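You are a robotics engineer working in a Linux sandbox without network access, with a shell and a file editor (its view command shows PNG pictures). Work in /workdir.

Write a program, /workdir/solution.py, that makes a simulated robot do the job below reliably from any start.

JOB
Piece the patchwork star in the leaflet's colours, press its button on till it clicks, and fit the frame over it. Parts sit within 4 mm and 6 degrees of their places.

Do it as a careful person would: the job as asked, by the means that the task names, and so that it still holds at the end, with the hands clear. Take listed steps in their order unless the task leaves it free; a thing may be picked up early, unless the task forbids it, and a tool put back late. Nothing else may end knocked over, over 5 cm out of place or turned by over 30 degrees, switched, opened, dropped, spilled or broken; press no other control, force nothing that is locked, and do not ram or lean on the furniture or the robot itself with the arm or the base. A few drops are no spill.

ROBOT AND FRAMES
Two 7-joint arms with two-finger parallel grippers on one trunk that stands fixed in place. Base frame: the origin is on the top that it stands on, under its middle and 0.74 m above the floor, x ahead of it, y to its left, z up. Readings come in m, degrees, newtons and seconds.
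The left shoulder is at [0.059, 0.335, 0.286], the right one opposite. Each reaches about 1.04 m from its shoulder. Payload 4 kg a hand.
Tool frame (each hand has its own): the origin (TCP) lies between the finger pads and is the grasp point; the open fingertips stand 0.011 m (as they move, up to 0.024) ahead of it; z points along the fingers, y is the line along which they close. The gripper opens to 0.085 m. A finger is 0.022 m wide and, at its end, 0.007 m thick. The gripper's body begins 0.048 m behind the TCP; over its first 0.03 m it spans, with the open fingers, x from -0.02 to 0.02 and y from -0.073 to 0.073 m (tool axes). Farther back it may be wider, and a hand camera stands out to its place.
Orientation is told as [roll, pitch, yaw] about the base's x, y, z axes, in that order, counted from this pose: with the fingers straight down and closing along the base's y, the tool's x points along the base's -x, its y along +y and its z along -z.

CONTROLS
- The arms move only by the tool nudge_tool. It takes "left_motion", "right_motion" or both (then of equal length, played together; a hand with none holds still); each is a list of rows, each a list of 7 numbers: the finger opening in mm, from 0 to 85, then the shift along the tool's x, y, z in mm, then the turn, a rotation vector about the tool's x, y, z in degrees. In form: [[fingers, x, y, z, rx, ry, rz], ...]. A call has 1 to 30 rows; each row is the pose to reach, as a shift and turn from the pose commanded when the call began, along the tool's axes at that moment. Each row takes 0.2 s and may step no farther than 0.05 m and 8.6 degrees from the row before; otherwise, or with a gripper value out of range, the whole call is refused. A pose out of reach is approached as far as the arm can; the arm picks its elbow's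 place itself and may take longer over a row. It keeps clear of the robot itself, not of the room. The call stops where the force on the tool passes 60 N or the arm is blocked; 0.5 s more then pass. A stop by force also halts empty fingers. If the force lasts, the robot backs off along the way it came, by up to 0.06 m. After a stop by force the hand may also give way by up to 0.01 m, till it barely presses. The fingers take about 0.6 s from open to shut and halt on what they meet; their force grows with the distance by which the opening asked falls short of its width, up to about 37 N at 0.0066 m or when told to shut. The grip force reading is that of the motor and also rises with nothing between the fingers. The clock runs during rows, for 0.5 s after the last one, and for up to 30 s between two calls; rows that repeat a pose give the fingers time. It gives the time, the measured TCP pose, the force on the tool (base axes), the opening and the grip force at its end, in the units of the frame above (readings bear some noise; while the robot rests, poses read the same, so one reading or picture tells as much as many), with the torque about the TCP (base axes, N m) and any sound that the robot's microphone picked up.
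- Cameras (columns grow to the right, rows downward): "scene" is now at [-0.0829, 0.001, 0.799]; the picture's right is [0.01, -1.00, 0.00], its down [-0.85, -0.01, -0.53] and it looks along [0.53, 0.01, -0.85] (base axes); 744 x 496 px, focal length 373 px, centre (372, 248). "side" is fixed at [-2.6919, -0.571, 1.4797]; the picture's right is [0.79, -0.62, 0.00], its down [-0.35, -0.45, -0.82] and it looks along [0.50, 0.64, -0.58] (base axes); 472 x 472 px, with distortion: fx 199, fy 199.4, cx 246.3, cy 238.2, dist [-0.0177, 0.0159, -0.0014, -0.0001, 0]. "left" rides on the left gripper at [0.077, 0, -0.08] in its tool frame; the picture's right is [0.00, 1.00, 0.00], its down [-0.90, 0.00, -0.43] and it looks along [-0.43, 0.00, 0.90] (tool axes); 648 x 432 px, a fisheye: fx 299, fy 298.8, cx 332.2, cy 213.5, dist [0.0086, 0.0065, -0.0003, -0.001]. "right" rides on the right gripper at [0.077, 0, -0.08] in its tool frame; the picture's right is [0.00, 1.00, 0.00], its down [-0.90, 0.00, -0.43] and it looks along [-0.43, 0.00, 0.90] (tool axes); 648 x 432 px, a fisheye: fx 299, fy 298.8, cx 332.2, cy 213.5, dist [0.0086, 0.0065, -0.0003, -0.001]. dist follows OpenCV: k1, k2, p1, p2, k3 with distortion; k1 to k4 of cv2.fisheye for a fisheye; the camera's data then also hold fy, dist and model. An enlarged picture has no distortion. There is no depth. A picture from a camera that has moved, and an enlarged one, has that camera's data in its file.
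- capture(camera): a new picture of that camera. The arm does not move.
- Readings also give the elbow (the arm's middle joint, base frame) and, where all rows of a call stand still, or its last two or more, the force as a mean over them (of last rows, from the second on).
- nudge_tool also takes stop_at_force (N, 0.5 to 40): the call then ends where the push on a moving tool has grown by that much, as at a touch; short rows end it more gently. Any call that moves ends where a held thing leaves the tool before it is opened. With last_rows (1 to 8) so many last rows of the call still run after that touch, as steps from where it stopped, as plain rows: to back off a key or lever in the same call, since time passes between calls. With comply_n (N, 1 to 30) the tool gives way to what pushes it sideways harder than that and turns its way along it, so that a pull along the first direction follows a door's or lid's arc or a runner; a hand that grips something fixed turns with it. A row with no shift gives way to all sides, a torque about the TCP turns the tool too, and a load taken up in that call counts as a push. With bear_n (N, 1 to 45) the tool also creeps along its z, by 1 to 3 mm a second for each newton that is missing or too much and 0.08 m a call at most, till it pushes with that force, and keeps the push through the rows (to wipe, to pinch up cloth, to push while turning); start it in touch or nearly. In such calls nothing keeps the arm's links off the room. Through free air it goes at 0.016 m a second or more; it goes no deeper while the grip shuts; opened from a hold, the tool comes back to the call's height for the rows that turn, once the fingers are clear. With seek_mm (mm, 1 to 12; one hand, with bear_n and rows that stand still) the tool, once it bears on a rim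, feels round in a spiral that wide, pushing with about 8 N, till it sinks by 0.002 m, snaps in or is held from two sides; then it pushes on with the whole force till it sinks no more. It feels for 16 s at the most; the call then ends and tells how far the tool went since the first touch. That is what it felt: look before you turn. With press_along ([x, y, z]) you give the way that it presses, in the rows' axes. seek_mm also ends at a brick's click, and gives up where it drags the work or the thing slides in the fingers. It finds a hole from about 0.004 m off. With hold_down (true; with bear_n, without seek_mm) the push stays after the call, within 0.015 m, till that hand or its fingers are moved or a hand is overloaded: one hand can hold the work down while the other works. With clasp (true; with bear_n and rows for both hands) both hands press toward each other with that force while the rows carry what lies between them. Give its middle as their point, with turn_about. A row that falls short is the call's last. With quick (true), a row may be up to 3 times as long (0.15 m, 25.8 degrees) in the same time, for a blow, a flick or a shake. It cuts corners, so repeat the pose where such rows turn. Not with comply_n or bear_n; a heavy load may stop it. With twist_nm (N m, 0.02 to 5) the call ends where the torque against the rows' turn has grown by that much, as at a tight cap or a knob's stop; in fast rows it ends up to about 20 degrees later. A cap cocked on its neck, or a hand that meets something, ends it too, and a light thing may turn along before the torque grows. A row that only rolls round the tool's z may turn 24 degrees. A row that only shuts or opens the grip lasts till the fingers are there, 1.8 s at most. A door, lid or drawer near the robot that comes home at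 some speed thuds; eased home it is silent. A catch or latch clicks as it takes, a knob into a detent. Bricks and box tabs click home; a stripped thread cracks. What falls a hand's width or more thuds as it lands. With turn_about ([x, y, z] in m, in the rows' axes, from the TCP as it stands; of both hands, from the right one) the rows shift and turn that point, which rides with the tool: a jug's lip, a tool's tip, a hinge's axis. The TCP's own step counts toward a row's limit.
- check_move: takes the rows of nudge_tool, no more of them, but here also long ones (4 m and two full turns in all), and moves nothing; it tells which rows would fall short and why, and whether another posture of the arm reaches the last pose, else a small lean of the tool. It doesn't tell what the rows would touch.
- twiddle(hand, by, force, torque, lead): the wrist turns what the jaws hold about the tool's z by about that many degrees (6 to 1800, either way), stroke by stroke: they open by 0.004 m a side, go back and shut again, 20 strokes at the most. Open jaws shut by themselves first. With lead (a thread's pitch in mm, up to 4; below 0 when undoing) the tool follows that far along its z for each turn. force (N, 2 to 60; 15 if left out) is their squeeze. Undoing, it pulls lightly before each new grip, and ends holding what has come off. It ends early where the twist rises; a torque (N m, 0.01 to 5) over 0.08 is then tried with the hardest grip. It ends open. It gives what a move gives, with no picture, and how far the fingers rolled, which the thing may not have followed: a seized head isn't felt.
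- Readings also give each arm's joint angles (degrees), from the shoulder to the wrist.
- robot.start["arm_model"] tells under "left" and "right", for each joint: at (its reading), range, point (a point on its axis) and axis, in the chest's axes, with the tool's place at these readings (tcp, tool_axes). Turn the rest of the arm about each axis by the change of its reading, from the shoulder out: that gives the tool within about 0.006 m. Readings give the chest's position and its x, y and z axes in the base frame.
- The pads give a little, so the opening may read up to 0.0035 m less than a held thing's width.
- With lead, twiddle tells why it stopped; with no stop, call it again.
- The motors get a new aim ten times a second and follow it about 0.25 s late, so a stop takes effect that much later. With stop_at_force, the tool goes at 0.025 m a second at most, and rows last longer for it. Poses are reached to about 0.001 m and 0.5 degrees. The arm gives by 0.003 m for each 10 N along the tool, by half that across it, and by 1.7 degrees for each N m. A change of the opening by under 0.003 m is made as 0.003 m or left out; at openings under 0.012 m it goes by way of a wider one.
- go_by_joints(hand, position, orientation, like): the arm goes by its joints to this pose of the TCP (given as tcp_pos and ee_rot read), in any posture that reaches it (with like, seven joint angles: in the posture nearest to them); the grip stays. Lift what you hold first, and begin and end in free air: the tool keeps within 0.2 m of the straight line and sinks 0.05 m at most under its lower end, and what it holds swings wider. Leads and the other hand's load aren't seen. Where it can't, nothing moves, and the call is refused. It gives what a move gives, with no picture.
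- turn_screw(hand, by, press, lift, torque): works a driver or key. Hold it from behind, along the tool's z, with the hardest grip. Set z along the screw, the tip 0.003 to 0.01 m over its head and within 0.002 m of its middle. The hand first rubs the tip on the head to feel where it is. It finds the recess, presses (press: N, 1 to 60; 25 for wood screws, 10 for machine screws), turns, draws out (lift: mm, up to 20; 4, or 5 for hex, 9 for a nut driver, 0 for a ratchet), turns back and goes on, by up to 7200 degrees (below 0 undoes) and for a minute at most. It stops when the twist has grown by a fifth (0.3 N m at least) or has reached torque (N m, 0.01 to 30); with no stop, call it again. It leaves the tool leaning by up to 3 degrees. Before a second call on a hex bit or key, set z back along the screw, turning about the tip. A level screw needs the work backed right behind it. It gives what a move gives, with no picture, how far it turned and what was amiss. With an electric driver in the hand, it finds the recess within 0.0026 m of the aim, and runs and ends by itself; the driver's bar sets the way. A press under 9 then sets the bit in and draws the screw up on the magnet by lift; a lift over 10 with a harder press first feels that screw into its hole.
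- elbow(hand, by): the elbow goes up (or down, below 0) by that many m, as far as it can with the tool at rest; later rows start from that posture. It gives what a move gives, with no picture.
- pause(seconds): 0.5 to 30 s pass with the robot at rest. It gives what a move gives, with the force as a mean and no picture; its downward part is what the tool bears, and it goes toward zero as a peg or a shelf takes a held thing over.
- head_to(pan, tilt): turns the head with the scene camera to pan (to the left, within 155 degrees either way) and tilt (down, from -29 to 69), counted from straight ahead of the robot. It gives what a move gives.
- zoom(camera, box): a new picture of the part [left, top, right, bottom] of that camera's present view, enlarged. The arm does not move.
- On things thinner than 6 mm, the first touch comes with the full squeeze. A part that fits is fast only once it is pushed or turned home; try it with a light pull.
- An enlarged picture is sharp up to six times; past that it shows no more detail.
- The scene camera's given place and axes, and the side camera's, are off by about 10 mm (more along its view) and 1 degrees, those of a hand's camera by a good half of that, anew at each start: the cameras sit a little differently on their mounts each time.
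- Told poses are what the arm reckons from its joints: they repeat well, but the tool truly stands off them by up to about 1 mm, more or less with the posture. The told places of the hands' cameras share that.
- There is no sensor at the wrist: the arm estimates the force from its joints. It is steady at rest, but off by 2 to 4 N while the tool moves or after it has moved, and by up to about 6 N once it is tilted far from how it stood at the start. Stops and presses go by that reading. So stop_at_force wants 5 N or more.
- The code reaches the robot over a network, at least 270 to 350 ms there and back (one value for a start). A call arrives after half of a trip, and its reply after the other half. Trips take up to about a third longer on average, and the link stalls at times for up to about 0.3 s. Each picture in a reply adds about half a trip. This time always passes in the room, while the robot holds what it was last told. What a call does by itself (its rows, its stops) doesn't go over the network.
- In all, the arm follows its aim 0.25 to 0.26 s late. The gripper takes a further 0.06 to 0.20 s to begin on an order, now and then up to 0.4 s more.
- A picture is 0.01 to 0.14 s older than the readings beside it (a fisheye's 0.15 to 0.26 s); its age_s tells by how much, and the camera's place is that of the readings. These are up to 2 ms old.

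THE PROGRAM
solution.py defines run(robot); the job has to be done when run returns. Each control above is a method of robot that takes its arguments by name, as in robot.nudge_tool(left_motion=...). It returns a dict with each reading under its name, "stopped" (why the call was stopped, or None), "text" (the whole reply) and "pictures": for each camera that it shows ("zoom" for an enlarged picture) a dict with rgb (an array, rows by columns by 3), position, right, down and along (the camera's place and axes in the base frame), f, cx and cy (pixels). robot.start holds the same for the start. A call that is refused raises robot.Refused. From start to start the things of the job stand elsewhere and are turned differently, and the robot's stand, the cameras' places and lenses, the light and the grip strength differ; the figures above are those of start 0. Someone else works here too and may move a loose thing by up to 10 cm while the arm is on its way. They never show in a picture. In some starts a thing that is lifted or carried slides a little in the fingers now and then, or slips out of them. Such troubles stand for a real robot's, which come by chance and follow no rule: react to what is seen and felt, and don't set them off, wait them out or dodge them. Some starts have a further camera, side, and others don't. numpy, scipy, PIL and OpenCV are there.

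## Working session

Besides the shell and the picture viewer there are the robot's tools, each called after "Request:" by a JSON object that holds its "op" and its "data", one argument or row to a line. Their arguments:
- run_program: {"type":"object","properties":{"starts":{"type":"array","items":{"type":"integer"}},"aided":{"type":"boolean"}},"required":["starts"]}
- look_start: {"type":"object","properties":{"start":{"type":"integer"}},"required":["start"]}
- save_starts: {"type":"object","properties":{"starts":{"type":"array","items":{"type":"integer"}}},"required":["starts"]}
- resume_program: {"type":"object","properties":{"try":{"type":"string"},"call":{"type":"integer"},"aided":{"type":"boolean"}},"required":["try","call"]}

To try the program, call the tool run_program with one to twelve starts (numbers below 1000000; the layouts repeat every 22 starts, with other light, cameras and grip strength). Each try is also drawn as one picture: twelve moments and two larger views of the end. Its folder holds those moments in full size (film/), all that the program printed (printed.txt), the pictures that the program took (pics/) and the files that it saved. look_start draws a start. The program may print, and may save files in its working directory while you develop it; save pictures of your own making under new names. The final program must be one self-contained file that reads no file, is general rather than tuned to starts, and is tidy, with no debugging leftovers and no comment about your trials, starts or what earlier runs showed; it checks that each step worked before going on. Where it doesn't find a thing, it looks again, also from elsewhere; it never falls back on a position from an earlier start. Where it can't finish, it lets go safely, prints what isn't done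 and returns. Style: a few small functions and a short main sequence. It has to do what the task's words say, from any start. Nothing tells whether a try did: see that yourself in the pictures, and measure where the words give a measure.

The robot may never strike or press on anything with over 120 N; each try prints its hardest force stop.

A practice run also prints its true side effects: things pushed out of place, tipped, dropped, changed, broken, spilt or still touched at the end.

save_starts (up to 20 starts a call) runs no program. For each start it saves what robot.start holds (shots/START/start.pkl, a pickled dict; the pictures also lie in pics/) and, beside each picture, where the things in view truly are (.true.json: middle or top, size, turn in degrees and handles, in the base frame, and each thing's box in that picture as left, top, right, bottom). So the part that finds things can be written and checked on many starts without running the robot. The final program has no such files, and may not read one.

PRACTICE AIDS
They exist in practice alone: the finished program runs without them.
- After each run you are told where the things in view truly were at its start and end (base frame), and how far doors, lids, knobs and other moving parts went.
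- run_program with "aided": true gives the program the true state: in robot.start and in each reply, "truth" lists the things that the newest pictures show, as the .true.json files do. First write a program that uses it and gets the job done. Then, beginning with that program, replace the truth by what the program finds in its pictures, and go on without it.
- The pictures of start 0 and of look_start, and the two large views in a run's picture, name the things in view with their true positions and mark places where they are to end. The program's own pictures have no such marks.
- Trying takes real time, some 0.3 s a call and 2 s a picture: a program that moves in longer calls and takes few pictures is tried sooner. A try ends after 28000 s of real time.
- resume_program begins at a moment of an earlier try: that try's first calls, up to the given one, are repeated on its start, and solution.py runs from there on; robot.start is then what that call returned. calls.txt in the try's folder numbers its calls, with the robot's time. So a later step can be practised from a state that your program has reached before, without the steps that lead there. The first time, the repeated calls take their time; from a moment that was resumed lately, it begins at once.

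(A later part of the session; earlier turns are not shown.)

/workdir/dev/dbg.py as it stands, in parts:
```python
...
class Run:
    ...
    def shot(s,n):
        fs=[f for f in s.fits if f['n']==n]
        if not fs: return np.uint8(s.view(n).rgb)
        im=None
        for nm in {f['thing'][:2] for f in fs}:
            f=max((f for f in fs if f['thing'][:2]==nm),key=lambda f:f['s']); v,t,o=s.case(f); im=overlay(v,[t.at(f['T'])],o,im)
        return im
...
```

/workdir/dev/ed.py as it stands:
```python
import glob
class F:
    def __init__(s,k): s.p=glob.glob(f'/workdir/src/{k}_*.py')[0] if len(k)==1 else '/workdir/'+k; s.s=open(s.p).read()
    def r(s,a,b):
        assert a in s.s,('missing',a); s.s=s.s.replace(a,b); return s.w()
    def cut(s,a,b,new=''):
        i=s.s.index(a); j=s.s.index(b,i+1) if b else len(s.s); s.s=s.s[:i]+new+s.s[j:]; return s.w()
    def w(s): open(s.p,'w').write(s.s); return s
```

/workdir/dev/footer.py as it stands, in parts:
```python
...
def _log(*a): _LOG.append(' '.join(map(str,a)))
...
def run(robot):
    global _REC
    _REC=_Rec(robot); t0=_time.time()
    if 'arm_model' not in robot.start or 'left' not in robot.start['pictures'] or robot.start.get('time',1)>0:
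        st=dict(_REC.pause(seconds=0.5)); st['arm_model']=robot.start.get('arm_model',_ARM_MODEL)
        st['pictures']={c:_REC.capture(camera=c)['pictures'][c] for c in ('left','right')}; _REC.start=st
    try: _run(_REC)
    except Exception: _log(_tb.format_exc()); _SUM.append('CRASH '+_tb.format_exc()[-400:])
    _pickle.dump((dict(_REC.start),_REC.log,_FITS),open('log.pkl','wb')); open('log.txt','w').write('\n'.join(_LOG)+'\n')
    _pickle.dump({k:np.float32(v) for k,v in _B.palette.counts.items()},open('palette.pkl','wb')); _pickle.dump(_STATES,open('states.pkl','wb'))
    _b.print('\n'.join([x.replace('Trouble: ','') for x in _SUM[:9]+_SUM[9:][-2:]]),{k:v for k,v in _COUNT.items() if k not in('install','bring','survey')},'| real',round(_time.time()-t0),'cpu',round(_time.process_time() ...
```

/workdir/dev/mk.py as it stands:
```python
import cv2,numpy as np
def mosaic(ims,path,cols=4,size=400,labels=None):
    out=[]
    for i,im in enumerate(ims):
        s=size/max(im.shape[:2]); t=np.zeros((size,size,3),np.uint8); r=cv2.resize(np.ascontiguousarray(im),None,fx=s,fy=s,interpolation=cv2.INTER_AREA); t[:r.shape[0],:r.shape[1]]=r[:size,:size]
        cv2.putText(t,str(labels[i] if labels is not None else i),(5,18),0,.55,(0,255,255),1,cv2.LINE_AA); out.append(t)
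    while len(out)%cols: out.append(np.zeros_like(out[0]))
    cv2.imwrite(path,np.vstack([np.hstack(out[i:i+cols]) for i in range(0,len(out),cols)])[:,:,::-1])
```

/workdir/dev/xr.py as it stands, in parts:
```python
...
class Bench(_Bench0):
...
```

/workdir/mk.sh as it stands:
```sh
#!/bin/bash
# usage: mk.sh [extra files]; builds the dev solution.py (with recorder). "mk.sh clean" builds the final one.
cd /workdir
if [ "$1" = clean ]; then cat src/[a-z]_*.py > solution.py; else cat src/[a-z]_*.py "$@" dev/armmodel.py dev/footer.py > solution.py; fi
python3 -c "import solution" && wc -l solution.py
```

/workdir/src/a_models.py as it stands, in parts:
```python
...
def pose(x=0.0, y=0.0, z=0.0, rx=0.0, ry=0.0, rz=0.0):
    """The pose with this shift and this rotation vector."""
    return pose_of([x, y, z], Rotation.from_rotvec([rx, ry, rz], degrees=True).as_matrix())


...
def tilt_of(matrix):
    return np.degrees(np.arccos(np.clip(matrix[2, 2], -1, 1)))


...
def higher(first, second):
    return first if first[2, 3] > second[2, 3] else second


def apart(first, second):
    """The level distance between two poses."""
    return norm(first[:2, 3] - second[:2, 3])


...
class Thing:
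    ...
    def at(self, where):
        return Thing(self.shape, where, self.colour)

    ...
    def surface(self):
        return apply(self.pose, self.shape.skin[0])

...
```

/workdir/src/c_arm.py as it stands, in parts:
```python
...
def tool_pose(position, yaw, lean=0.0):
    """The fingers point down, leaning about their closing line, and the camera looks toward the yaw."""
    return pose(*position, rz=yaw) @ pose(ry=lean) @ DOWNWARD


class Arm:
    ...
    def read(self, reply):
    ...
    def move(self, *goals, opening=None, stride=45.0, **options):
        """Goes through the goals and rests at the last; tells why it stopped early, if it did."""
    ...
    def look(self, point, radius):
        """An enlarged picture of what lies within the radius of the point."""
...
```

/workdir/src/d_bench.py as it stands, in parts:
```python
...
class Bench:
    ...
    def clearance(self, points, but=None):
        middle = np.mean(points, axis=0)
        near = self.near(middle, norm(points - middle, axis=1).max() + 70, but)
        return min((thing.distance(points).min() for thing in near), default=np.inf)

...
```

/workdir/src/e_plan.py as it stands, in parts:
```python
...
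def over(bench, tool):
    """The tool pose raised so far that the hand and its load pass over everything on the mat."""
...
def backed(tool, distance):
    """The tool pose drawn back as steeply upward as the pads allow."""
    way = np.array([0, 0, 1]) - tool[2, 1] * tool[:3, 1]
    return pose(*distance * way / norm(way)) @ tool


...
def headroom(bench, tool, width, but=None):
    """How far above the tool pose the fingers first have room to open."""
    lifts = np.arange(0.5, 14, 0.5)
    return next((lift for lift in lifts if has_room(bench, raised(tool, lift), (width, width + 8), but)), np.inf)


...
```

```bash
cd /workdir && grep -n " 372.9 s" runs/023_start1/calls.txt; cat > dev/x7.py <<'EOF'


def run(robot):
    bench = Bench(robot); arm, eye = bench.arms; arm.opening = 12
    point = np.array([262, 21, 25.])
    eye.move(tool_pose([330, -200, 250], 90, -20), tool_pose([265, -150, 130], 90, -35))
    eye.look(point, 70)
    arm.move(opening=28); eye.look(point, 70)
    for step in (6, 6, 6, 6, 10):
        arm.move(backed(arm.aim, step)); eye.look(point, 70)
EOF
./mk.sh dev/x7.py
```

```text
186:186 372.9 s nudge_tool
1428 solution.py
```

Request:
{"op": "resume_program", "data": {
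  "try": "023_start1",
  "call": 186
}}

```text
start 1: the program ran to its end; ended at 393 s after 17 calls; force stops 0; side effects: none; picture: runs/024_start1/film.png
truly, at the start (base frame, m): cream square patch middle [0.127, -0.12, 0.019], turned 45.0 degrees; cream square patch middle [0.184, -0.064, 0.019], turned 45.0 degrees; cream square patch middle [0.24, -0.007, 0.019], turned 45.0 degrees; cream square patch middle [0.297, 0.049, 0.019], turned 45.0 degrees; pink triangle patch middle [0.715, 0.104, 0.019], turned 45.0 degrees; pink triangle patch middle [0.763, 0.152, 0.019], turned 45.0 degrees; pink triangle patch middle [0.811, 0.2, 0.019], turned 45.0 degrees; pink triangle patch middle [0.859, 0.248, 0.019], turned 45.0 degrees; red diamond patch middle [0.35, -0.227, 0.019], turned 135.0 degrees; blue diamond patch middle [0.209, -0.187, 0.019], turned 135.0 degrees; orange diamond patch middle [0.361, -0.035, 0.019], turned 135.0 degrees; green diamond patch middle [0.401, -0.176, 0.019], turned 135.0 degrees; red diamond patch middle [0.31, -0.086, 0.019], turned 135.0 degrees; blue diamond patch middle [0.452, -0.125, 0.019], turned 135.0 degrees; orange diamond patch middle [0.299, -0.278, 0.019], turned 135.0 degrees; green diamond patch middle [0.26, -0.136, 0.019], turned 135.0 degrees
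truly, at the end (base frame, m): cream square patch middle [0.562, 0.088, 0.031], turned 136.0 degrees; cream square patch middle [0.478, 0.002, 0.031], turned 46.0 degrees; cream square patch middle [0.391, 0.089, 0.031], turned 45.0 degrees; cream square patch middle [0.478, 0.173, 0.031], turned 45.0 degrees; pink triangle patch middle [0.524, 0.135, 0.031], turned 45.0 degrees; pink triangle patch middle [0.248, 0.02, 0.026], turned -4.0 degrees; pink triangle patch middle [0.811, 0.2, 0.019], turned 45.0 degrees; pink triangle patch middle [0.859, 0.248, 0.019], turned 45.0 degrees; red diamond patch middle [0.35, -0.227, 0.019], turned 135.0 degrees; blue diamond patch middle [0.209, -0.187, 0.019], turned 135.0 degrees; orange diamond patch middle [0.361, -0.035, 0.019], turned 135.0 degrees; green diamond patch middle [0.401, -0.176, 0.019], turned 135.0 degrees; red diamond patch middle [0.31, -0.086, 0.019], turned 135.0 degrees; blue diamond patch middle [0.452, -0.125, 0.019], turned 135.0 degrees; orange diamond patch middle [0.299, -0.278, 0.019], turned 135.0 degrees; green diamond patch middle [0.26, -0.136, 0.019], turned 135.0 degrees
 {} | real 25 cpu 1
```

```bash
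cd /workdir && ls runs/024_start1/pics/*zoom*.png; python3 - <<'EOF'
import cv2,glob,numpy as np
fs=sorted(glob.glob('/workdir/runs/024_start1/pics/*zoom*.png'))[-7:]
ims=[cv2.resize(cv2.imread(f),(330,330)) for f in fs[:6]]
cv2.imwrite('/workdir/tmp/m.png',np.vstack([np.hstack(ims[:3]),np.hstack(ims[3:6])]))
EOF
```

```text
runs/024_start1/pics/229_zoom.png
runs/024_start1/pics/231_zoom.png
runs/024_start1/pics/233_zoom.png
runs/024_start1/pics/235_zoom.png
runs/024_start1/pics/237_zoom.png
runs/024_start1/pics/239_zoom.png
runs/024_start1/pics/241_zoom.png
```

View /workdir/tmp/m.png

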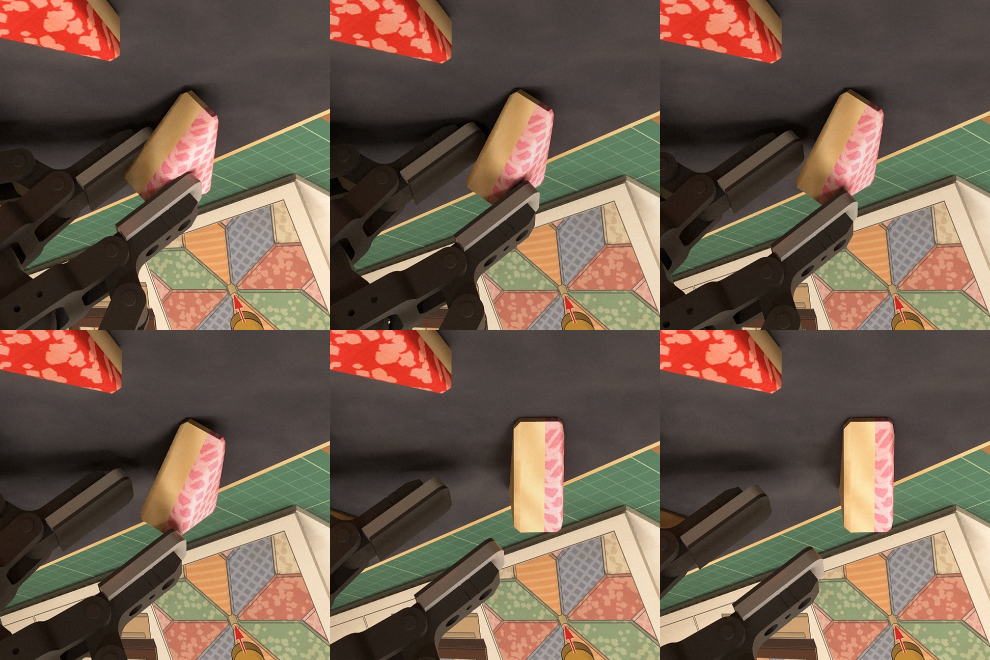

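```bash
cd /workdir; cd dev && python3 - <<'EOF'
from ed import F
F('e').r('max(128 - tilt_of(hold), 0)','max(132 - tilt_of(hold), 0)').r('''def has_room(''','''def drawn_off(tool):
    """A tool pose that leans far, drawn back on the level: thus the upper finger lays a tipped part down."""
    return pose(*-40 * tool[:2, 2]) @ tool if tilt_of(tool) < 140 else tool


def has_room(''').r('''        in_tray = apart(goal, bench.tray.pose) < 100
        if in_tray or bench.clearance(part.at(goal).surface(), part) > 5:
            if headroom(bench, goal @ grip.tool, grip.width, part) < (14 if in_tray else 8):
                return grip, goal
''','''        in_tray, tools = apart(goal, bench.tray.pose) < 100, (goal @ grip.tool, drawn_off(goal @ grip.tool))
        if in_tray or bench.clearance(part.at(goal).surface(), part) > 5:
            if all(headroom(bench, tool, grip.width, part) < (14 if in_tray else 8) for tool in tools):
                return grip, goal
''')
F('f').r('''    clear = backed(arm.aim, 25 if tilt_of(arm.aim) > 145 else 50)
    arm.move(clear, higher(clear, over(bench, clear)), stride=25)
''','''    clear = backed(drawn_off(arm.aim), 30)
    arm.move(drawn_off(arm.aim), clear, higher(clear, over(bench, clear)), stride=16)
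''')
EOF
cd ..; cat > dev/xstop.py <<'EOF'


_install0 = install; _N0 = []
def install(bench, place):
    _N0.append(len(bench.laid))
    if len(bench.laid) >= _N0[0] + 1 or len(_N0) > 1: raise SystemError
    return _install0(bench, place)
EOF
python3 - <<'EOF'
s=open('/workdir/dev/footer.py').read()
s=s.replace("    except Exception: _log(","    except SystemError: _SUM.append('(test stop)')\n    except Exception: _log(")
open('/workdir/dev/footer.py','w').write(s)
EOF
./mk.sh dev/xr.py dev/xstop.py
```

```text
1443 solution.py
```

Request:
{"op": "resume_program", "data": {
  "try": "020_start1",
  "call": 155
}}

```text
start 1: the program ran to its end; ended at 400 s after 48 calls; force stops 0; side effects: none; picture: runs/025_start1/film.png
truly, at the start (base frame, m): cream square patch middle [0.127, -0.12, 0.019], turned 45.0 degrees; cream square patch middle [0.184, -0.064, 0.019], turned 45.0 degrees; cream square patch middle [0.24, -0.007, 0.019], turned 45.0 degrees; cream square patch middle [0.297, 0.049, 0.019], turned 45.0 degrees; pink triangle patch middle [0.715, 0.104, 0.019], turned 45.0 degrees; pink triangle patch middle [0.763, 0.152, 0.019], turned 45.0 degrees; pink triangle patch middle [0.811, 0.2, 0.019], turned 45.0 degrees; pink triangle patch middle [0.859, 0.248, 0.019], turned 45.0 degrees; red diamond patch middle [0.35, -0.227, 0.019], turned 135.0 degrees; blue diamond patch middle [0.209, -0.187, 0.019], turned 135.0 degrees; orange diamond patch middle [0.361, -0.035, 0.019], turned 135.0 degrees; green diamond patch middle [0.401, -0.176, 0.019], turned 135.0 degrees; red diamond patch middle [0.31, -0.086, 0.019], turned 135.0 degrees; blue diamond patch middle [0.452, -0.125, 0.019], turned 135.0 degrees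; orange diamond patch middle [0.299, -0.278, 0.019], turned 135.0 degrees; green diamond patch middle [0.26, -0.136, 0.019], turned 135.0 degrees
truly, at the end (base frame, m): cream square patch middle [0.562, 0.088, 0.031], turned 136.0 degrees; cream square patch middle [0.478, 0.002, 0.031], turned 46.0 degrees; cream square patch middle [0.391, 0.089, 0.031], turned 45.0 degrees; cream square patch middle [0.478, 0.173, 0.031], turned 45.0 degrees; pink triangle patch middle [0.524, 0.135, 0.031], turned 45.0 degrees; pink triangle patch middle [0.43, 0.135, 0.031], turned 136.0 degrees; red diamond patch middle [0.35, -0.227, 0.019], turned 135.0 degrees; blue diamond patch middle [0.209, -0.187, 0.019], turned 135.0 degrees; orange diamond patch middle [0.361, -0.035, 0.019], turned 135.0 degrees; green diamond patch middle [0.401, -0.176, 0.019], turned 135.0 degrees; red diamond patch middle [0.311, -0.091, 0.019], turned 136.0 degrees; blue diamond patch middle [0.452, -0.125, 0.019], turned 135.0 degrees; orange diamond patch middle [0.299, -0.278, 0.019], turned 135.0 degrees; green diamond patch middle [0.26, -0.136, 0.019], turned 135.0 degrees; dark picture frame middle [0.666, 0.31, 0.025], turned 45.0 degrees; centre button middle [0.615, -0.021, 0.016], turned 45.0 degrees
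(test stop) {'hunt': 1, 'examine': 1} | real 124 cpu 33
```

```bash
cd /workdir; ./mk.sh
```

```text
1424 solution.py
```

Request:
{"op": "run_program", "data": {
  "starts": [40,41,42,43,44,45,46,47]
}}

```text
start 40: the simulator could not run this start; take another

start 41: the program ran to its end; ended at 664 s after 339 calls; force stops 0; side effects: none; picture: runs/026_start41/film.png
truly, at the start (base frame, m): cream square patch middle [0.425, -0.445, 0.019], turned 90.0 degrees; cream square patch middle [0.425, -0.365, 0.019], turned 90.0 degrees; cream square patch middle [0.425, -0.285, 0.019], turned 90.0 degrees; cream square patch middle [0.425, -0.205, 0.019], turned 90.0 degrees; pink triangle patch middle [0.682, 0.129, 0.019], turned 90.0 degrees; pink triangle patch middle [0.682, 0.197, 0.019], turned 90.0 degrees; pink triangle patch middle [0.682, 0.265, 0.019], turned 90.0 degrees; pink triangle patch middle [0.682, 0.333, 0.019], turned 90.0 degrees; red diamond patch middle [0.658, -0.363, 0.019], turned 180.0 degrees; blue diamond patch middle [0.53, -0.435, 0.019], turned 180.0 degrees; orange diamond patch middle [0.53, -0.219, 0.019], turned 180.0 degrees; green diamond patch middle [0.658, -0.291, 0.019], turned 180.0 degrees; red diamond patch middle [0.53, -0.291, 0.019], turned 180.0 degrees; blue diamond patch middle [0.658, -0.219, 0.019], turned 180.0 degrees; orange diamond patch middle [0.658, -0.435, 0.019], turned 180.0 degrees; green diamond patch middle [0.53, -0.363, 0.019], turned 180.0 degrees
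truly, at the end (base frame, m): cream square patch middle [0.585, 0.01, 0.031], turned 180.0 degrees; cream square patch middle [0.586, -0.11, 0.031], turned 90.0 degrees; cream square patch middle [0.464, -0.11, 0.031], turned 90.0 degrees; cream square patch middle [0.464, 0.009, 0.031], turned 90.0 degrees; pink triangle patch middle [0.525, 0.018, 0.031], turned 89.0 degrees; pink triangle patch middle [0.456, -0.051, 0.031], turned -180.0 degrees; pink triangle patch middle [0.524, -0.118, 0.031], turned -90.0 degrees; pink triangle patch middle [0.593, -0.049, 0.031], turned 0.0 degrees; red diamond patch middle [0.543, -0.094, 0.031], turned -67.0 degrees; blue diamond patch middle [0.567, -0.068, 0.031], turned 158.0 degrees; orange diamond patch middle [0.481, -0.068, 0.031], turned -157.0 degrees; green diamond patch middle [0.508, -0.093, 0.031], turned -112.0 degrees; red diamond patch middle [0.507, -0.008, 0.031], turned -69.0 degrees; blue diamond patch middle [0.482, -0.033, 0.031], turned 158.0 degrees; orange diamond patch middle [0.567, -0.033, 0.031], turned -157.0 degrees; green diamond patch middle [0.542, -0.008, 0.031], turned -113.0 degrees
 {'slide': 9} | real 777 cpu 80

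start 42: the program ran to its end; ended at 830 s after 418 calls; force stops 0; side effects: none; picture: runs/026_start42/film.png
truly, at the start (base frame, m): cream square patch middle [0.127, -0.12, 0.019], turned 45.0 degrees; cream square patch middle [0.184, -0.064, 0.019], turned 45.0 degrees; cream square patch middle [0.24, -0.007, 0.019], turned 45.0 degrees; cream square patch middle [0.297, 0.049, 0.019], turned 45.0 degrees; pink triangle patch middle [0.715, 0.104, 0.019], turned 45.0 degrees; pink triangle patch middle [0.763, 0.152, 0.019], turned 45.0 degrees; pink triangle patch middle [0.811, 0.2, 0.019], turned 45.0 degrees; pink triangle patch middle [0.859, 0.248, 0.019], turned 45.0 degrees; red diamond patch middle [0.35, -0.227, 0.019], turned 135.0 degrees; blue diamond patch middle [0.209, -0.187, 0.019], turned 135.0 degrees; orange diamond patch middle [0.361, -0.035, 0.019], turned 135.0 degrees; green diamond patch middle [0.401, -0.176, 0.019], turned 135.0 degrees; red diamond patch middle [0.31, -0.086, 0.019], turned 135.0 degrees; blue diamond patch middle [0.452, -0.125, 0.019], turned 135.0 degrees; orange diamond patch middle [0.299, -0.278, 0.019], turned 135.0 degrees; green diamond patch middle [0.26, -0.136, 0.019], turned 135.0 degrees
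truly, at the end (base frame, m): cream square patch middle [0.562, 0.087, 0.031], turned -45.0 degrees; cream square patch middle [0.477, 0.002, 0.031], turned 45.0 degrees; cream square patch middle [0.391, 0.088, 0.031], turned 45.0 degrees; cream square patch middle [0.476, 0.173, 0.031], turned 45.0 degrees; pink triangle patch middle [0.525, 0.136, 0.031], turned 46.0 degrees; pink triangle patch middle [0.428, 0.135, 0.031], turned 134.0 degrees; pink triangle patch middle [0.429, 0.039, 0.031], turned -135.0 degrees; pink triangle patch middle [0.526, 0.039, 0.031], turned -45.0 degrees; red diamond patch middle [0.459, 0.046, 0.031], turned 67.0 degrees; blue diamond patch middle [0.495, 0.045, 0.031], turned 113.0 degrees; orange diamond patch middle [0.434, 0.106, 0.031], turned 157.0 degrees; green diamond patch middle [0.435, 0.071, 0.031], turned -157.0 degrees; red diamond patch middle [0.494, 0.13, 0.031], turned -113.0 degrees; blue diamond patch middle [0.459, 0.131, 0.031], turned 112.0 degrees; orange diamond patch middle [0.52, 0.069, 0.031], turned 158.0 degrees; green diamond patch middle [0.519, 0.106, 0.031], turned -156.0 degrees
#52 the cream square has slipped out
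#83 the cream square has slipped out
#111 the cream square sits badly in the fingers
#144 the cream square sits badly in the fingers {'let_go': 4, 'examine': 3, 'hunt': 2, 'slide': 6} | real 998 cpu 178

start 43: the program ran to its end; ended at 602 s after 324 calls; force stops 0; side effects: none; picture: runs/026_start43/film.png
truly, at the start (base frame, m): cream square patch middle [0.127, -0.12, 0.019], turned 45.0 degrees; cream square patch middle [0.184, -0.064, 0.019], turned 45.0 degrees; cream square patch middle [0.24, -0.007, 0.019], turned 45.0 degrees; cream square patch middle [0.297, 0.049, 0.019], turned 45.0 degrees; pink triangle patch middle [0.715, 0.104, 0.019], turned 45.0 degrees; pink triangle patch middle [0.763, 0.152, 0.019], turned 45.0 degrees; pink triangle patch middle [0.811, 0.2, 0.019], turned 45.0 degrees; pink triangle patch middle [0.859, 0.248, 0.019], turned 45.0 degrees; red diamond patch middle [0.35, -0.227, 0.019], turned 135.0 degrees; blue diamond patch middle [0.209, -0.187, 0.019], turned 135.0 degrees; orange diamond patch middle [0.361, -0.035, 0.019], turned 135.0 degrees; green diamond patch middle [0.401, -0.176, 0.019], turned 135.0 degrees; red diamond patch middle [0.31, -0.086, 0.019], turned 135.0 degrees; blue diamond patch middle [0.452, -0.125, 0.019], turned 135.0 degrees; orange diamond patch middle [0.299, -0.278, 0.019], turned 135.0 degrees; green diamond patch middle [0.26, -0.136, 0.019], turned 135.0 degrees
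truly, at the end (base frame, m): cream square patch middle [0.563, 0.087, 0.031], turned 135.0 degrees; cream square patch middle [0.477, 0.003, 0.031], turned 45.0 degrees; cream square patch middle [0.392, 0.088, 0.031], turned 45.0 degrees; cream square patch middle [0.476, 0.173, 0.031], turned 45.0 degrees; pink triangle patch middle [0.525, 0.136, 0.031], turned 44.0 degrees; pink triangle patch middle [0.429, 0.136, 0.031], turned 135.0 degrees; pink triangle patch middle [0.43, 0.04, 0.031], turned -135.0 degrees; pink triangle patch middle [0.526, 0.04, 0.031], turned -45.0 degrees; red diamond patch middle [0.46, 0.045, 0.031], turned 67.0 degrees; blue diamond patch middle [0.495, 0.046, 0.031], turned 113.0 degrees; orange diamond patch middle [0.435, 0.106, 0.031], turned 159.0 degrees; green diamond patch middle [0.435, 0.071, 0.031], turned -158.0 degrees; red diamond patch middle [0.496, 0.131, 0.031], turned -113.0 degrees; blue diamond patch middle [0.46, 0.131, 0.031], turned 114.0 degrees; orange diamond patch middle [0.52, 0.07, 0.031], turned 158.0 degrees; green diamond patch middle [0.52, 0.106, 0.031], turned -157.0 degrees
#38 the fingers have missed the cream square {'let_go': 1, 'slide': 6} | real 739 cpu 91

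start 44: the simulator could not run this start; take another

start 45: the program ran to its end; ended at 755 s after 392 calls; force stops 0; side effects: none; picture: runs/026_start45/film.png
truly, at the start (base frame, m): cream square patch middle [0.127, -0.12, 0.019], turned 45.0 degrees; cream square patch middle [0.184, -0.064, 0.019], turned 45.0 degrees; cream square patch middle [0.24, -0.007, 0.019], turned 45.0 degrees; cream square patch middle [0.297, 0.049, 0.019], turned 45.0 degrees; pink triangle patch middle [0.715, 0.104, 0.019], turned 45.0 degrees; pink triangle patch middle [0.763, 0.152, 0.019], turned 45.0 degrees; pink triangle patch middle [0.811, 0.2, 0.019], turned 45.0 degrees; pink triangle patch middle [0.859, 0.248, 0.019], turned 45.0 degrees; red diamond patch middle [0.35, -0.227, 0.019], turned 135.0 degrees; blue diamond patch middle [0.209, -0.187, 0.019], turned 135.0 degrees; orange diamond patch middle [0.361, -0.035, 0.019], turned 135.0 degrees; green diamond patch middle [0.401, -0.176, 0.019], turned 135.0 degrees; red diamond patch middle [0.31, -0.086, 0.019], turned 135.0 degrees; blue diamond patch middle [0.452, -0.125, 0.019], turned 135.0 degrees; orange diamond patch middle [0.299, -0.278, 0.019], turned 135.0 degrees; green diamond patch middle [0.26, -0.136, 0.019], turned 135.0 degrees
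truly, at the end (base frame, m): cream square patch middle [0.564, 0.088, 0.031], turned 135.0 degrees; cream square patch middle [0.478, 0.003, 0.031], turned 44.0 degrees; cream square patch middle [0.392, 0.089, 0.031], turned 45.0 degrees; cream square patch middle [0.477, 0.174, 0.031], turned 45.0 degrees; pink triangle patch middle [0.525, 0.136, 0.031], turned 45.0 degrees; pink triangle patch middle [0.43, 0.137, 0.031], turned 134.0 degrees; pink triangle patch middle [0.429, 0.041, 0.031], turned -135.0 degrees; pink triangle patch middle [0.527, 0.041, 0.031], turned -45.0 degrees; red diamond patch middle [0.46, 0.046, 0.031], turned 67.0 degrees; blue diamond patch middle [0.495, 0.046, 0.031], turned 112.0 degrees; orange diamond patch middle [0.434, 0.107, 0.031], turned 157.0 degrees; green diamond patch middle [0.434, 0.071, 0.031], turned -158.0 degrees; red diamond patch middle [0.494, 0.13, 0.031], turned -113.0 degrees; blue diamond patch middle [0.46, 0.131, 0.031], turned 112.0 degrees; orange diamond patch middle [0.52, 0.071, 0.031], turned 158.0 degrees; green diamond patch middle [0.522, 0.106, 0.031], turned -157.0 degrees
#165 the red diamond has slipped out
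#249 the red diamond has slipped out {'slide': 10, 'let_go': 2, 'hunt': 1, 'examine': 1} | real 899 cpu 113

start 46: the program ran to its end; ended at 565 s after 289 calls; force stops 0; side effects: none; picture: runs/026_start46/film.png
truly, at the start (base frame, m): cream square patch middle [0.425, -0.345, 0.019], turned 90.0 degrees; cream square patch middle [0.425, -0.265, 0.019], turned 90.0 degrees; cream square patch middle [0.425, -0.185, 0.019], turned 90.0 degrees; cream square patch middle [0.425, -0.105, 0.019], turned 90.0 degrees; pink triangle patch middle [0.682, 0.229, 0.019], turned 90.0 degrees; pink triangle patch middle [0.682, 0.297, 0.019], turned 90.0 degrees; pink triangle patch middle [0.682, 0.365, 0.019], turned 90.0 degrees; pink triangle patch middle [0.682, 0.433, 0.019], turned 90.0 degrees; red diamond patch middle [0.658, -0.263, 0.019], turned 180.0 degrees; blue diamond patch middle [0.53, -0.335, 0.019], turned 180.0 degrees; orange diamond patch middle [0.53, -0.119, 0.019], turned 180.0 degrees; green diamond patch middle [0.658, -0.191, 0.019], turned 180.0 degrees; red diamond patch middle [0.53, -0.191, 0.019], turned 180.0 degrees; blue diamond patch middle [0.658, -0.119, 0.019], turned 180.0 degrees; orange diamond patch middle [0.658, -0.335, 0.019], turned 180.0 degrees; green diamond patch middle [0.53, -0.263, 0.019], turned 180.0 degrees
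truly, at the end (base frame, m): cream square patch middle [0.586, 0.111, 0.031], turned 89.0 degrees; cream square patch middle [0.585, -0.011, 0.031], turned 90.0 degrees; cream square patch middle [0.464, -0.01, 0.031], turned 90.0 degrees; cream square patch middle [0.464, 0.11, 0.031], turned 90.0 degrees; pink triangle patch middle [0.525, 0.118, 0.031], turned 90.0 degrees; pink triangle patch middle [0.457, 0.05, 0.031], turned 180.0 degrees; pink triangle patch middle [0.525, -0.018, 0.031], turned -90.0 degrees; pink triangle patch middle [0.593, 0.049, 0.031], turned 0.0 degrees; red diamond patch middle [0.542, 0.007, 0.031], turned -68.0 degrees; blue diamond patch middle [0.567, 0.033, 0.031], turned 158.0 degrees; orange diamond patch middle [0.481, 0.033, 0.031], turned -158.0 degrees; green diamond patch middle [0.508, 0.008, 0.031], turned -113.0 degrees; red diamond patch middle [0.508, 0.092, 0.031], turned 113.0 degrees; blue diamond patch middle [0.483, 0.068, 0.031], turned 157.0 degrees; orange diamond patch middle [0.567, 0.068, 0.031], turned -158.0 degrees; green diamond patch middle [0.543, 0.094, 0.031], turned -113.0 degrees
 {'slide': 2} | real 672 cpu 72

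start 47: the program ran to its end; ended at 661 s after 351 calls; force stops 0; side effects: none; picture: runs/026_start47/film.png
truly, at the start (base frame, m): cream square patch middle [0.127, -0.12, 0.019], turned 45.0 degrees; cream square patch middle [0.184, -0.064, 0.019], turned 45.0 degrees; cream square patch middle [0.24, -0.007, 0.019], turned 45.0 degrees; cream square patch middle [0.297, 0.049, 0.019], turned 45.0 degrees; pink triangle patch middle [0.715, 0.104, 0.019], turned 45.0 degrees; pink triangle patch middle [0.763, 0.152, 0.019], turned 45.0 degrees; pink triangle patch middle [0.811, 0.2, 0.019], turned 45.0 degrees; pink triangle patch middle [0.859, 0.248, 0.019], turned 45.0 degrees; red diamond patch middle [0.35, -0.227, 0.019], turned 135.0 degrees; blue diamond patch middle [0.209, -0.187, 0.019], turned 135.0 degrees; orange diamond patch middle [0.361, -0.035, 0.019], turned 135.0 degrees; green diamond patch middle [0.401, -0.176, 0.019], turned 135.0 degrees; red diamond patch middle [0.31, -0.086, 0.019], turned 135.0 degrees; blue diamond patch middle [0.452, -0.125, 0.019], turned 135.0 degrees; orange diamond patch middle [0.299, -0.278, 0.019], turned 135.0 degrees; green diamond patch middle [0.26, -0.136, 0.019], turned 135.0 degrees
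truly, at the end (base frame, m): cream square patch middle [0.563, 0.089, 0.031], turned 45.0 degrees; cream square patch middle [0.477, 0.002, 0.031], turned 45.0 degrees; cream square patch middle [0.391, 0.088, 0.031], turned 45.0 degrees; cream square patch middle [0.477, 0.173, 0.031], turned 45.0 degrees; pink triangle patch middle [0.525, 0.135, 0.031], turned 45.0 degrees; pink triangle patch middle [0.428, 0.136, 0.031], turned 135.0 degrees; pink triangle patch middle [0.43, 0.04, 0.031], turned -135.0 degrees; pink triangle patch middle [0.525, 0.04, 0.031], turned -44.0 degrees; red diamond patch middle [0.46, 0.046, 0.031], turned 68.0 degrees; blue diamond patch middle [0.495, 0.046, 0.031], turned 112.0 degrees; orange diamond patch middle [0.434, 0.106, 0.031], turned 158.0 degrees; green diamond patch middle [0.435, 0.071, 0.031], turned -158.0 degrees; red diamond patch middle [0.495, 0.13, 0.031], turned -111.0 degrees; blue diamond patch middle [0.46, 0.131, 0.031], turned 112.0 degrees; orange diamond patch middle [0.52, 0.071, 0.031], turned 158.0 degrees; green diamond patch middle [0.52, 0.105, 0.031], turned -157.0 degrees
#47 the cream square has slipped out
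#91 the cream square has slipped out {'slide': 7, 'let_go': 2} | real 811 cpu 111
```

```bash
cd /workdir; ls runs/026_start42 runs/026_start42/film; cat dev/film.py
```

```text
runs/026_start42:
calls.txt
film
film.png
log.pkl
log.txt
palette.pkl
pics
printed.txt
solution.py
states.pkl

runs/026_start42/film:
00_0s.png
01_20s.png
02_75s.png
03_100s.png
04_124s.png
05_176s.png
06_258s.png
07_328s.png
08_422s.png
09_522s.png
10_719s.png
11_830s.png
from dbg import *
ims=[];lb=[]
for a in sys.argv[3:]:
    r,ns=a.split(':'); fs=sorted(glob.glob('/workdir/runs/'+r.replace('/','_start')+'/film/*'))
    for n in map(int,ns.split(',')): ims.append(cv2.imread(fs[n])[:,:,::-1]); lb.append(f'{r}:{n}')
mosaic(ims,'/workdir/tmp/m.png',int(sys.argv[1]),int(sys.argv[2]),lb)
```

View /workdir/runs/026_start42/film.png

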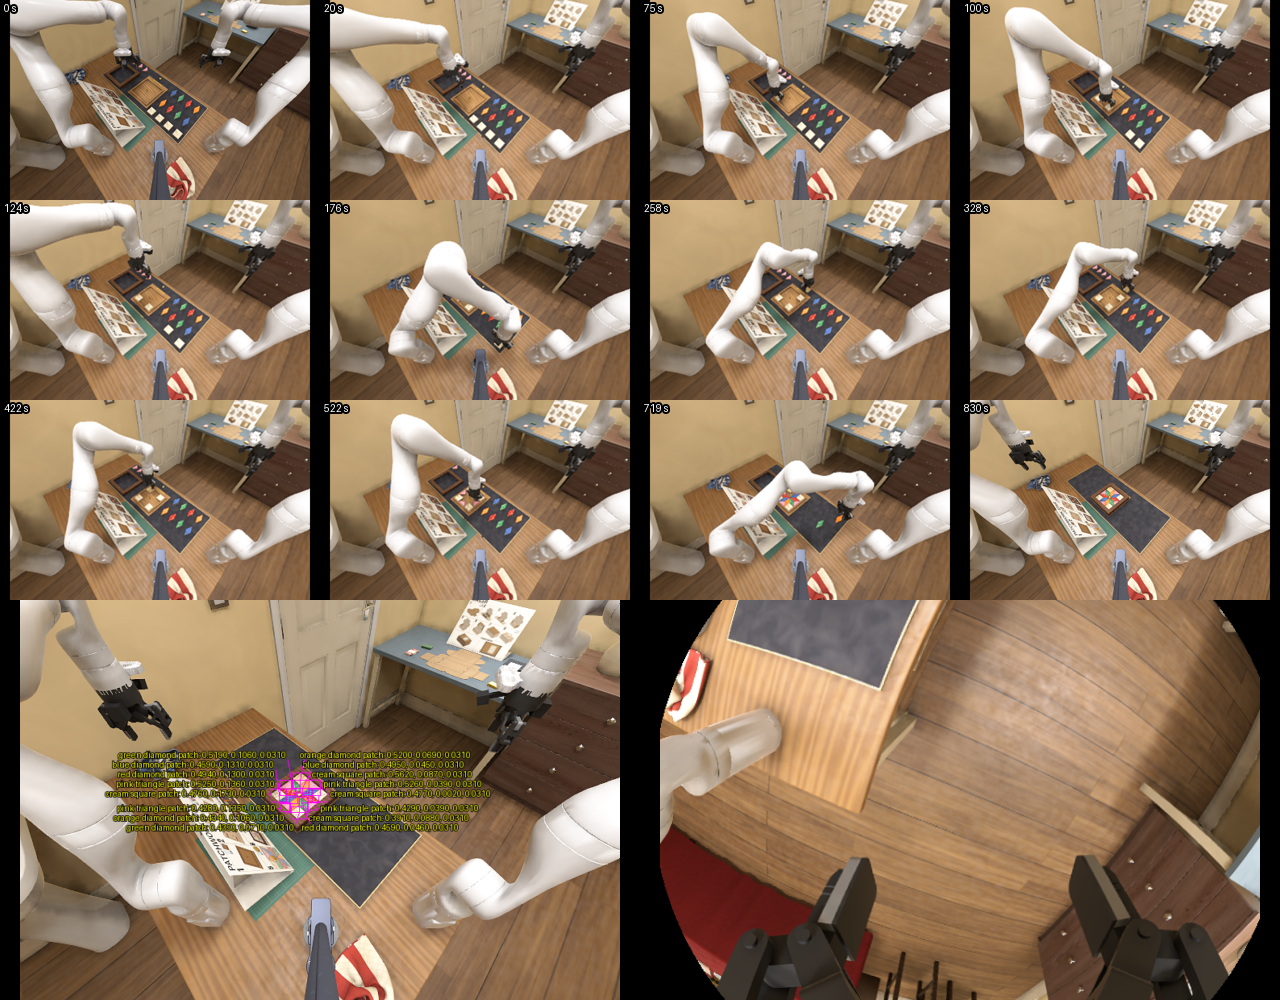

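```bash
cd /workdir && cat > dev/ends.py <<'EOF'
import sys,glob,cv2
from mk import mosaic
ims=[];lb=[]
for d in sorted(glob.glob(f'/workdir/runs/{sys.argv[1]}_start*'),key=lambda d:int(d.split('start')[-1])):
    fs=sorted(glob.glob(d+'/pics/*zoom*.png'),key=lambda f:int(f.split('/')[-1].split('_')[0]))
    if fs: ims.append(cv2.imread(fs[-1])[:,:,::-1]); lb.append(d.split('start')[-1])
for a in sys.argv[4:]:
    from dbg import *
    r,ns=a.split(':'); r=Run(r.replace('/','_start'))
    for n in map(int,ns.split(',')): ims.append(r.shot(n)); lb.append(str(n))
mosaic(ims,'/workdir/tmp/m.png',int(sys.argv[2]),int(sys.argv[3]),lb)
EOF
./py ends.py 026 4 330 026/42:111,144; ./show 026/42 104 120 | cut -c1-150; ./show 026/42 143 145 | cut -c1-150;  ./show 026/43 33 39 | cut -c1-150
```

```text
#104 fit examine cream square s=0.68 [287.7 13.5 8.8] yaw -11.7 tilt 0.6 d [-0.6 -0.2 -1.0 -0.7 3.1 -0.1]
   -> ('[287.8 13.5 18.8]', 0)
#105 t239.6 l n6 g65 [288.2 14.0 92.9] [0.0 -0.1 168.1] F [-1.1 1.1 -0.1] gap 65.1 OFF [0.4 0.5 -0.5][0.0 0.1 -0.2]
#106 fit measure cream square s=0.62 [287.9 13.6 8.8] yaw -11.7 tilt 0.0 d [0.1 0.1 0.0 0.0 0.0 0.0]
#107 t242.0 l n2 g65 [287.5 13.3 62.0] [0.0 -0.1 168.1] F [0.3 0.1 2.3] gap 65.1 OFF [-0.4 -0.3 0.0][0.0 0.1 -0.2]
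#108 t244.2 l n7 g65 [287.6 14.0 42.1] [0.0 -0.1 168.1] F [-0.5 -0.6 1.3] gap 65.1 OFF [-0.3 0.4 0.1][0.0 0.1 -0.2]
#109 t246.3 l n2 g41 [287.7 13.8 42.4] [0.0 -0.1 168.6] F [-1.0 -0.4 2.1] gap 49.3 OFF [-0.1 0.1 0.4][0.0 0.1 0.4]
#110 t249.7 l n13 g41 [562.0 89.5 92.3] [0.2 0.1 -135.0] F [0.4 -1.3 0.8] gap 49.3 OFF [0.2 0.8 0.1][-0.1 -0.2 -0.1]
#111 fit measure_load cream square s=0.63 [562.0 89.0 59.3] yaw 45.0 tilt 1.5 d [-0.4 -0.2 0.1 -0.3 1.5 -0.0]
#111 fit measure_load cream square s=0.47 [562.1 89.3 59.1] yaw 44.8 tilt 0.2 d [-0.1 -0.1 -0.0 -0.0 -0.0 -0.2]
>> Trouble: the cream square sits badly in the fingers
#111 == let_go
#112 t253.1 l n7 g41 [575.0 -52.6 92.4] [0.1 0.1 -135.0] F [-2.0 0.3 1.0] gap 49.3 OFF [0.1 0.7 0.2][0.0 -0.1 -0.0]
#113 t254.3 l n2 g41 [575.4 -52.8 84.2] [0.2 0.1 -135.0] F [-0.1 -0.7 2.0] gap 49.3 OFF [0.5 0.5 0.1][-0.1 -0.2 -0.0]
#114 t258.1 l n15 g41 [575.1 -53.4 42.8] [0.1 0.1 -135.0] F [-0.9 -0.7 1.4] gap 49.3 OFF [0.2 -0.1 0.2][0.0 -0.1 -0.0]
#115 t259.8 l n2 g57 [575.2 -53.5 43.0] [0.2 0.1 -135.0] F [-0.8 -0.7 1.6] gap 58.1 OFF [0.3 -0.2 0.4][-0.1 -0.2 -0.0]
#116 t261.8 l n6 g57 [574.8 -53.0 94.0] [0.2 0.1 -135.0] F [-1.6 0.7 0.6] gap 58.1 OFF [-0.1 0.3 0.6][-0.1 -0.2 -0.0]
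#117 t265.4 l n14 g85 [432.2 132.4 268.9] [0.0 10.1 135.2] F [-1.8 0.6 2.0] gap 85.1 OFF [-0.4 0.1 0.2][-0.1 -0.1 0.1]
#118 fit find_tray  whole s=0.68 [476.2 88.3 20.8] yaw 45.1 tilt 0.0 d [-0.4 0.0 0.0 0.0 0.0 0.0]
#118 == survey
#119 t268.7 l n8 g85 [661.0 313.3 317.0] [0.0 10.0 135.2] F [-1.6 0.2 0.2] gap 85.1 OFF [-0.6 1.0 0.3][-0.0 -0.0 0.1]
#143 t332.2 l n8 g41 [561.9 88.6 92.4] [0.1 0.2 134.9] F [-1.7 0.4 0.7] gap 49.3 OFF [0.3 -0.0 0.1][-0.2 -0.1 -0.2]
#144 fit measure_load cream square s=0.60 [561.0 88.2 59.5] yaw -135.9 tilt 1.3 d [0.9 -0.4 0.2 -1.5 -0.0 -0.8]
#144 fit measure_load cream square s=0.46 [561.2 87.9 59.3] yaw -135.8 tilt 0.2 d [0.9 -0.2 -0.0 0.0 0.0 -0.7]
>> Trouble: the cream square sits badly in the fingers
#144 == let_go
#145 t335.6 l n8 g41 [564.8 -63.6 92.2] [0.1 0.2 134.9] F [-0.9 -0.4 1.7] gap 49.3 OFF [0.2 -0.1 -0.1][-0.2 -0.1 -0.1]
#33 fit measure cream square s=0.78 [475.9 172.5 21.4] yaw 45.5 tilt 0.0 d [-0.7 0.5 0.0 0.0 0.0 0.4]
#33 == install cream square
#33 == bring cream square
#34 t83.2 l n8 g65 [239.7 -9.0 94.2] [0.1 -0.2 134.9] F [0.5 -1.3 1.1] gap 65.2 OFF [-0.4 0.2 0.2][0.1 0.2 -0.1]
#35 fit measure cream square s=0.83 [239.9 -7.9 9.4] yaw 45.0 tilt 0.0 d [0.8 1.0 0.0 0.0 0.0 0.0]
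#36 t85.6 l n2 g65 [240.3 -8.2 62.2] [0.1 -0.2 134.9] F [0.6 0.0 2.1] gap 65.2 OFF [0.4 -0.3 -0.3][0.1 0.2 -0.1]
#37 t87.7 l n6 g65 [240.1 -8.2 42.7] [0.1 -0.2 134.9] F [0.6 0.1 -0.9] gap 65.2 OFF [0.2 -0.3 0.2][0.1 0.2 -0.1]
#38 t89.4 l n2 g41 [240.1 -8.1 42.6] [0.1 -0.2 134.9] F [0.4 0.1 -1.0] gap 41.3 OFF [0.1 -0.1 0.0][0.0 0.1 -0.1]
>> Trouble: the fingers have missed the cream square
#38 == let_go
#39 t91.0 l n2 g49 [240.1 -8.1 42.6] [0.1 -0.2 134.9] F [0.6 0.1 -0.9] gap 49.2 OFF [0.1 -0.1 0.0][0.0 0.1 -0.1]
```

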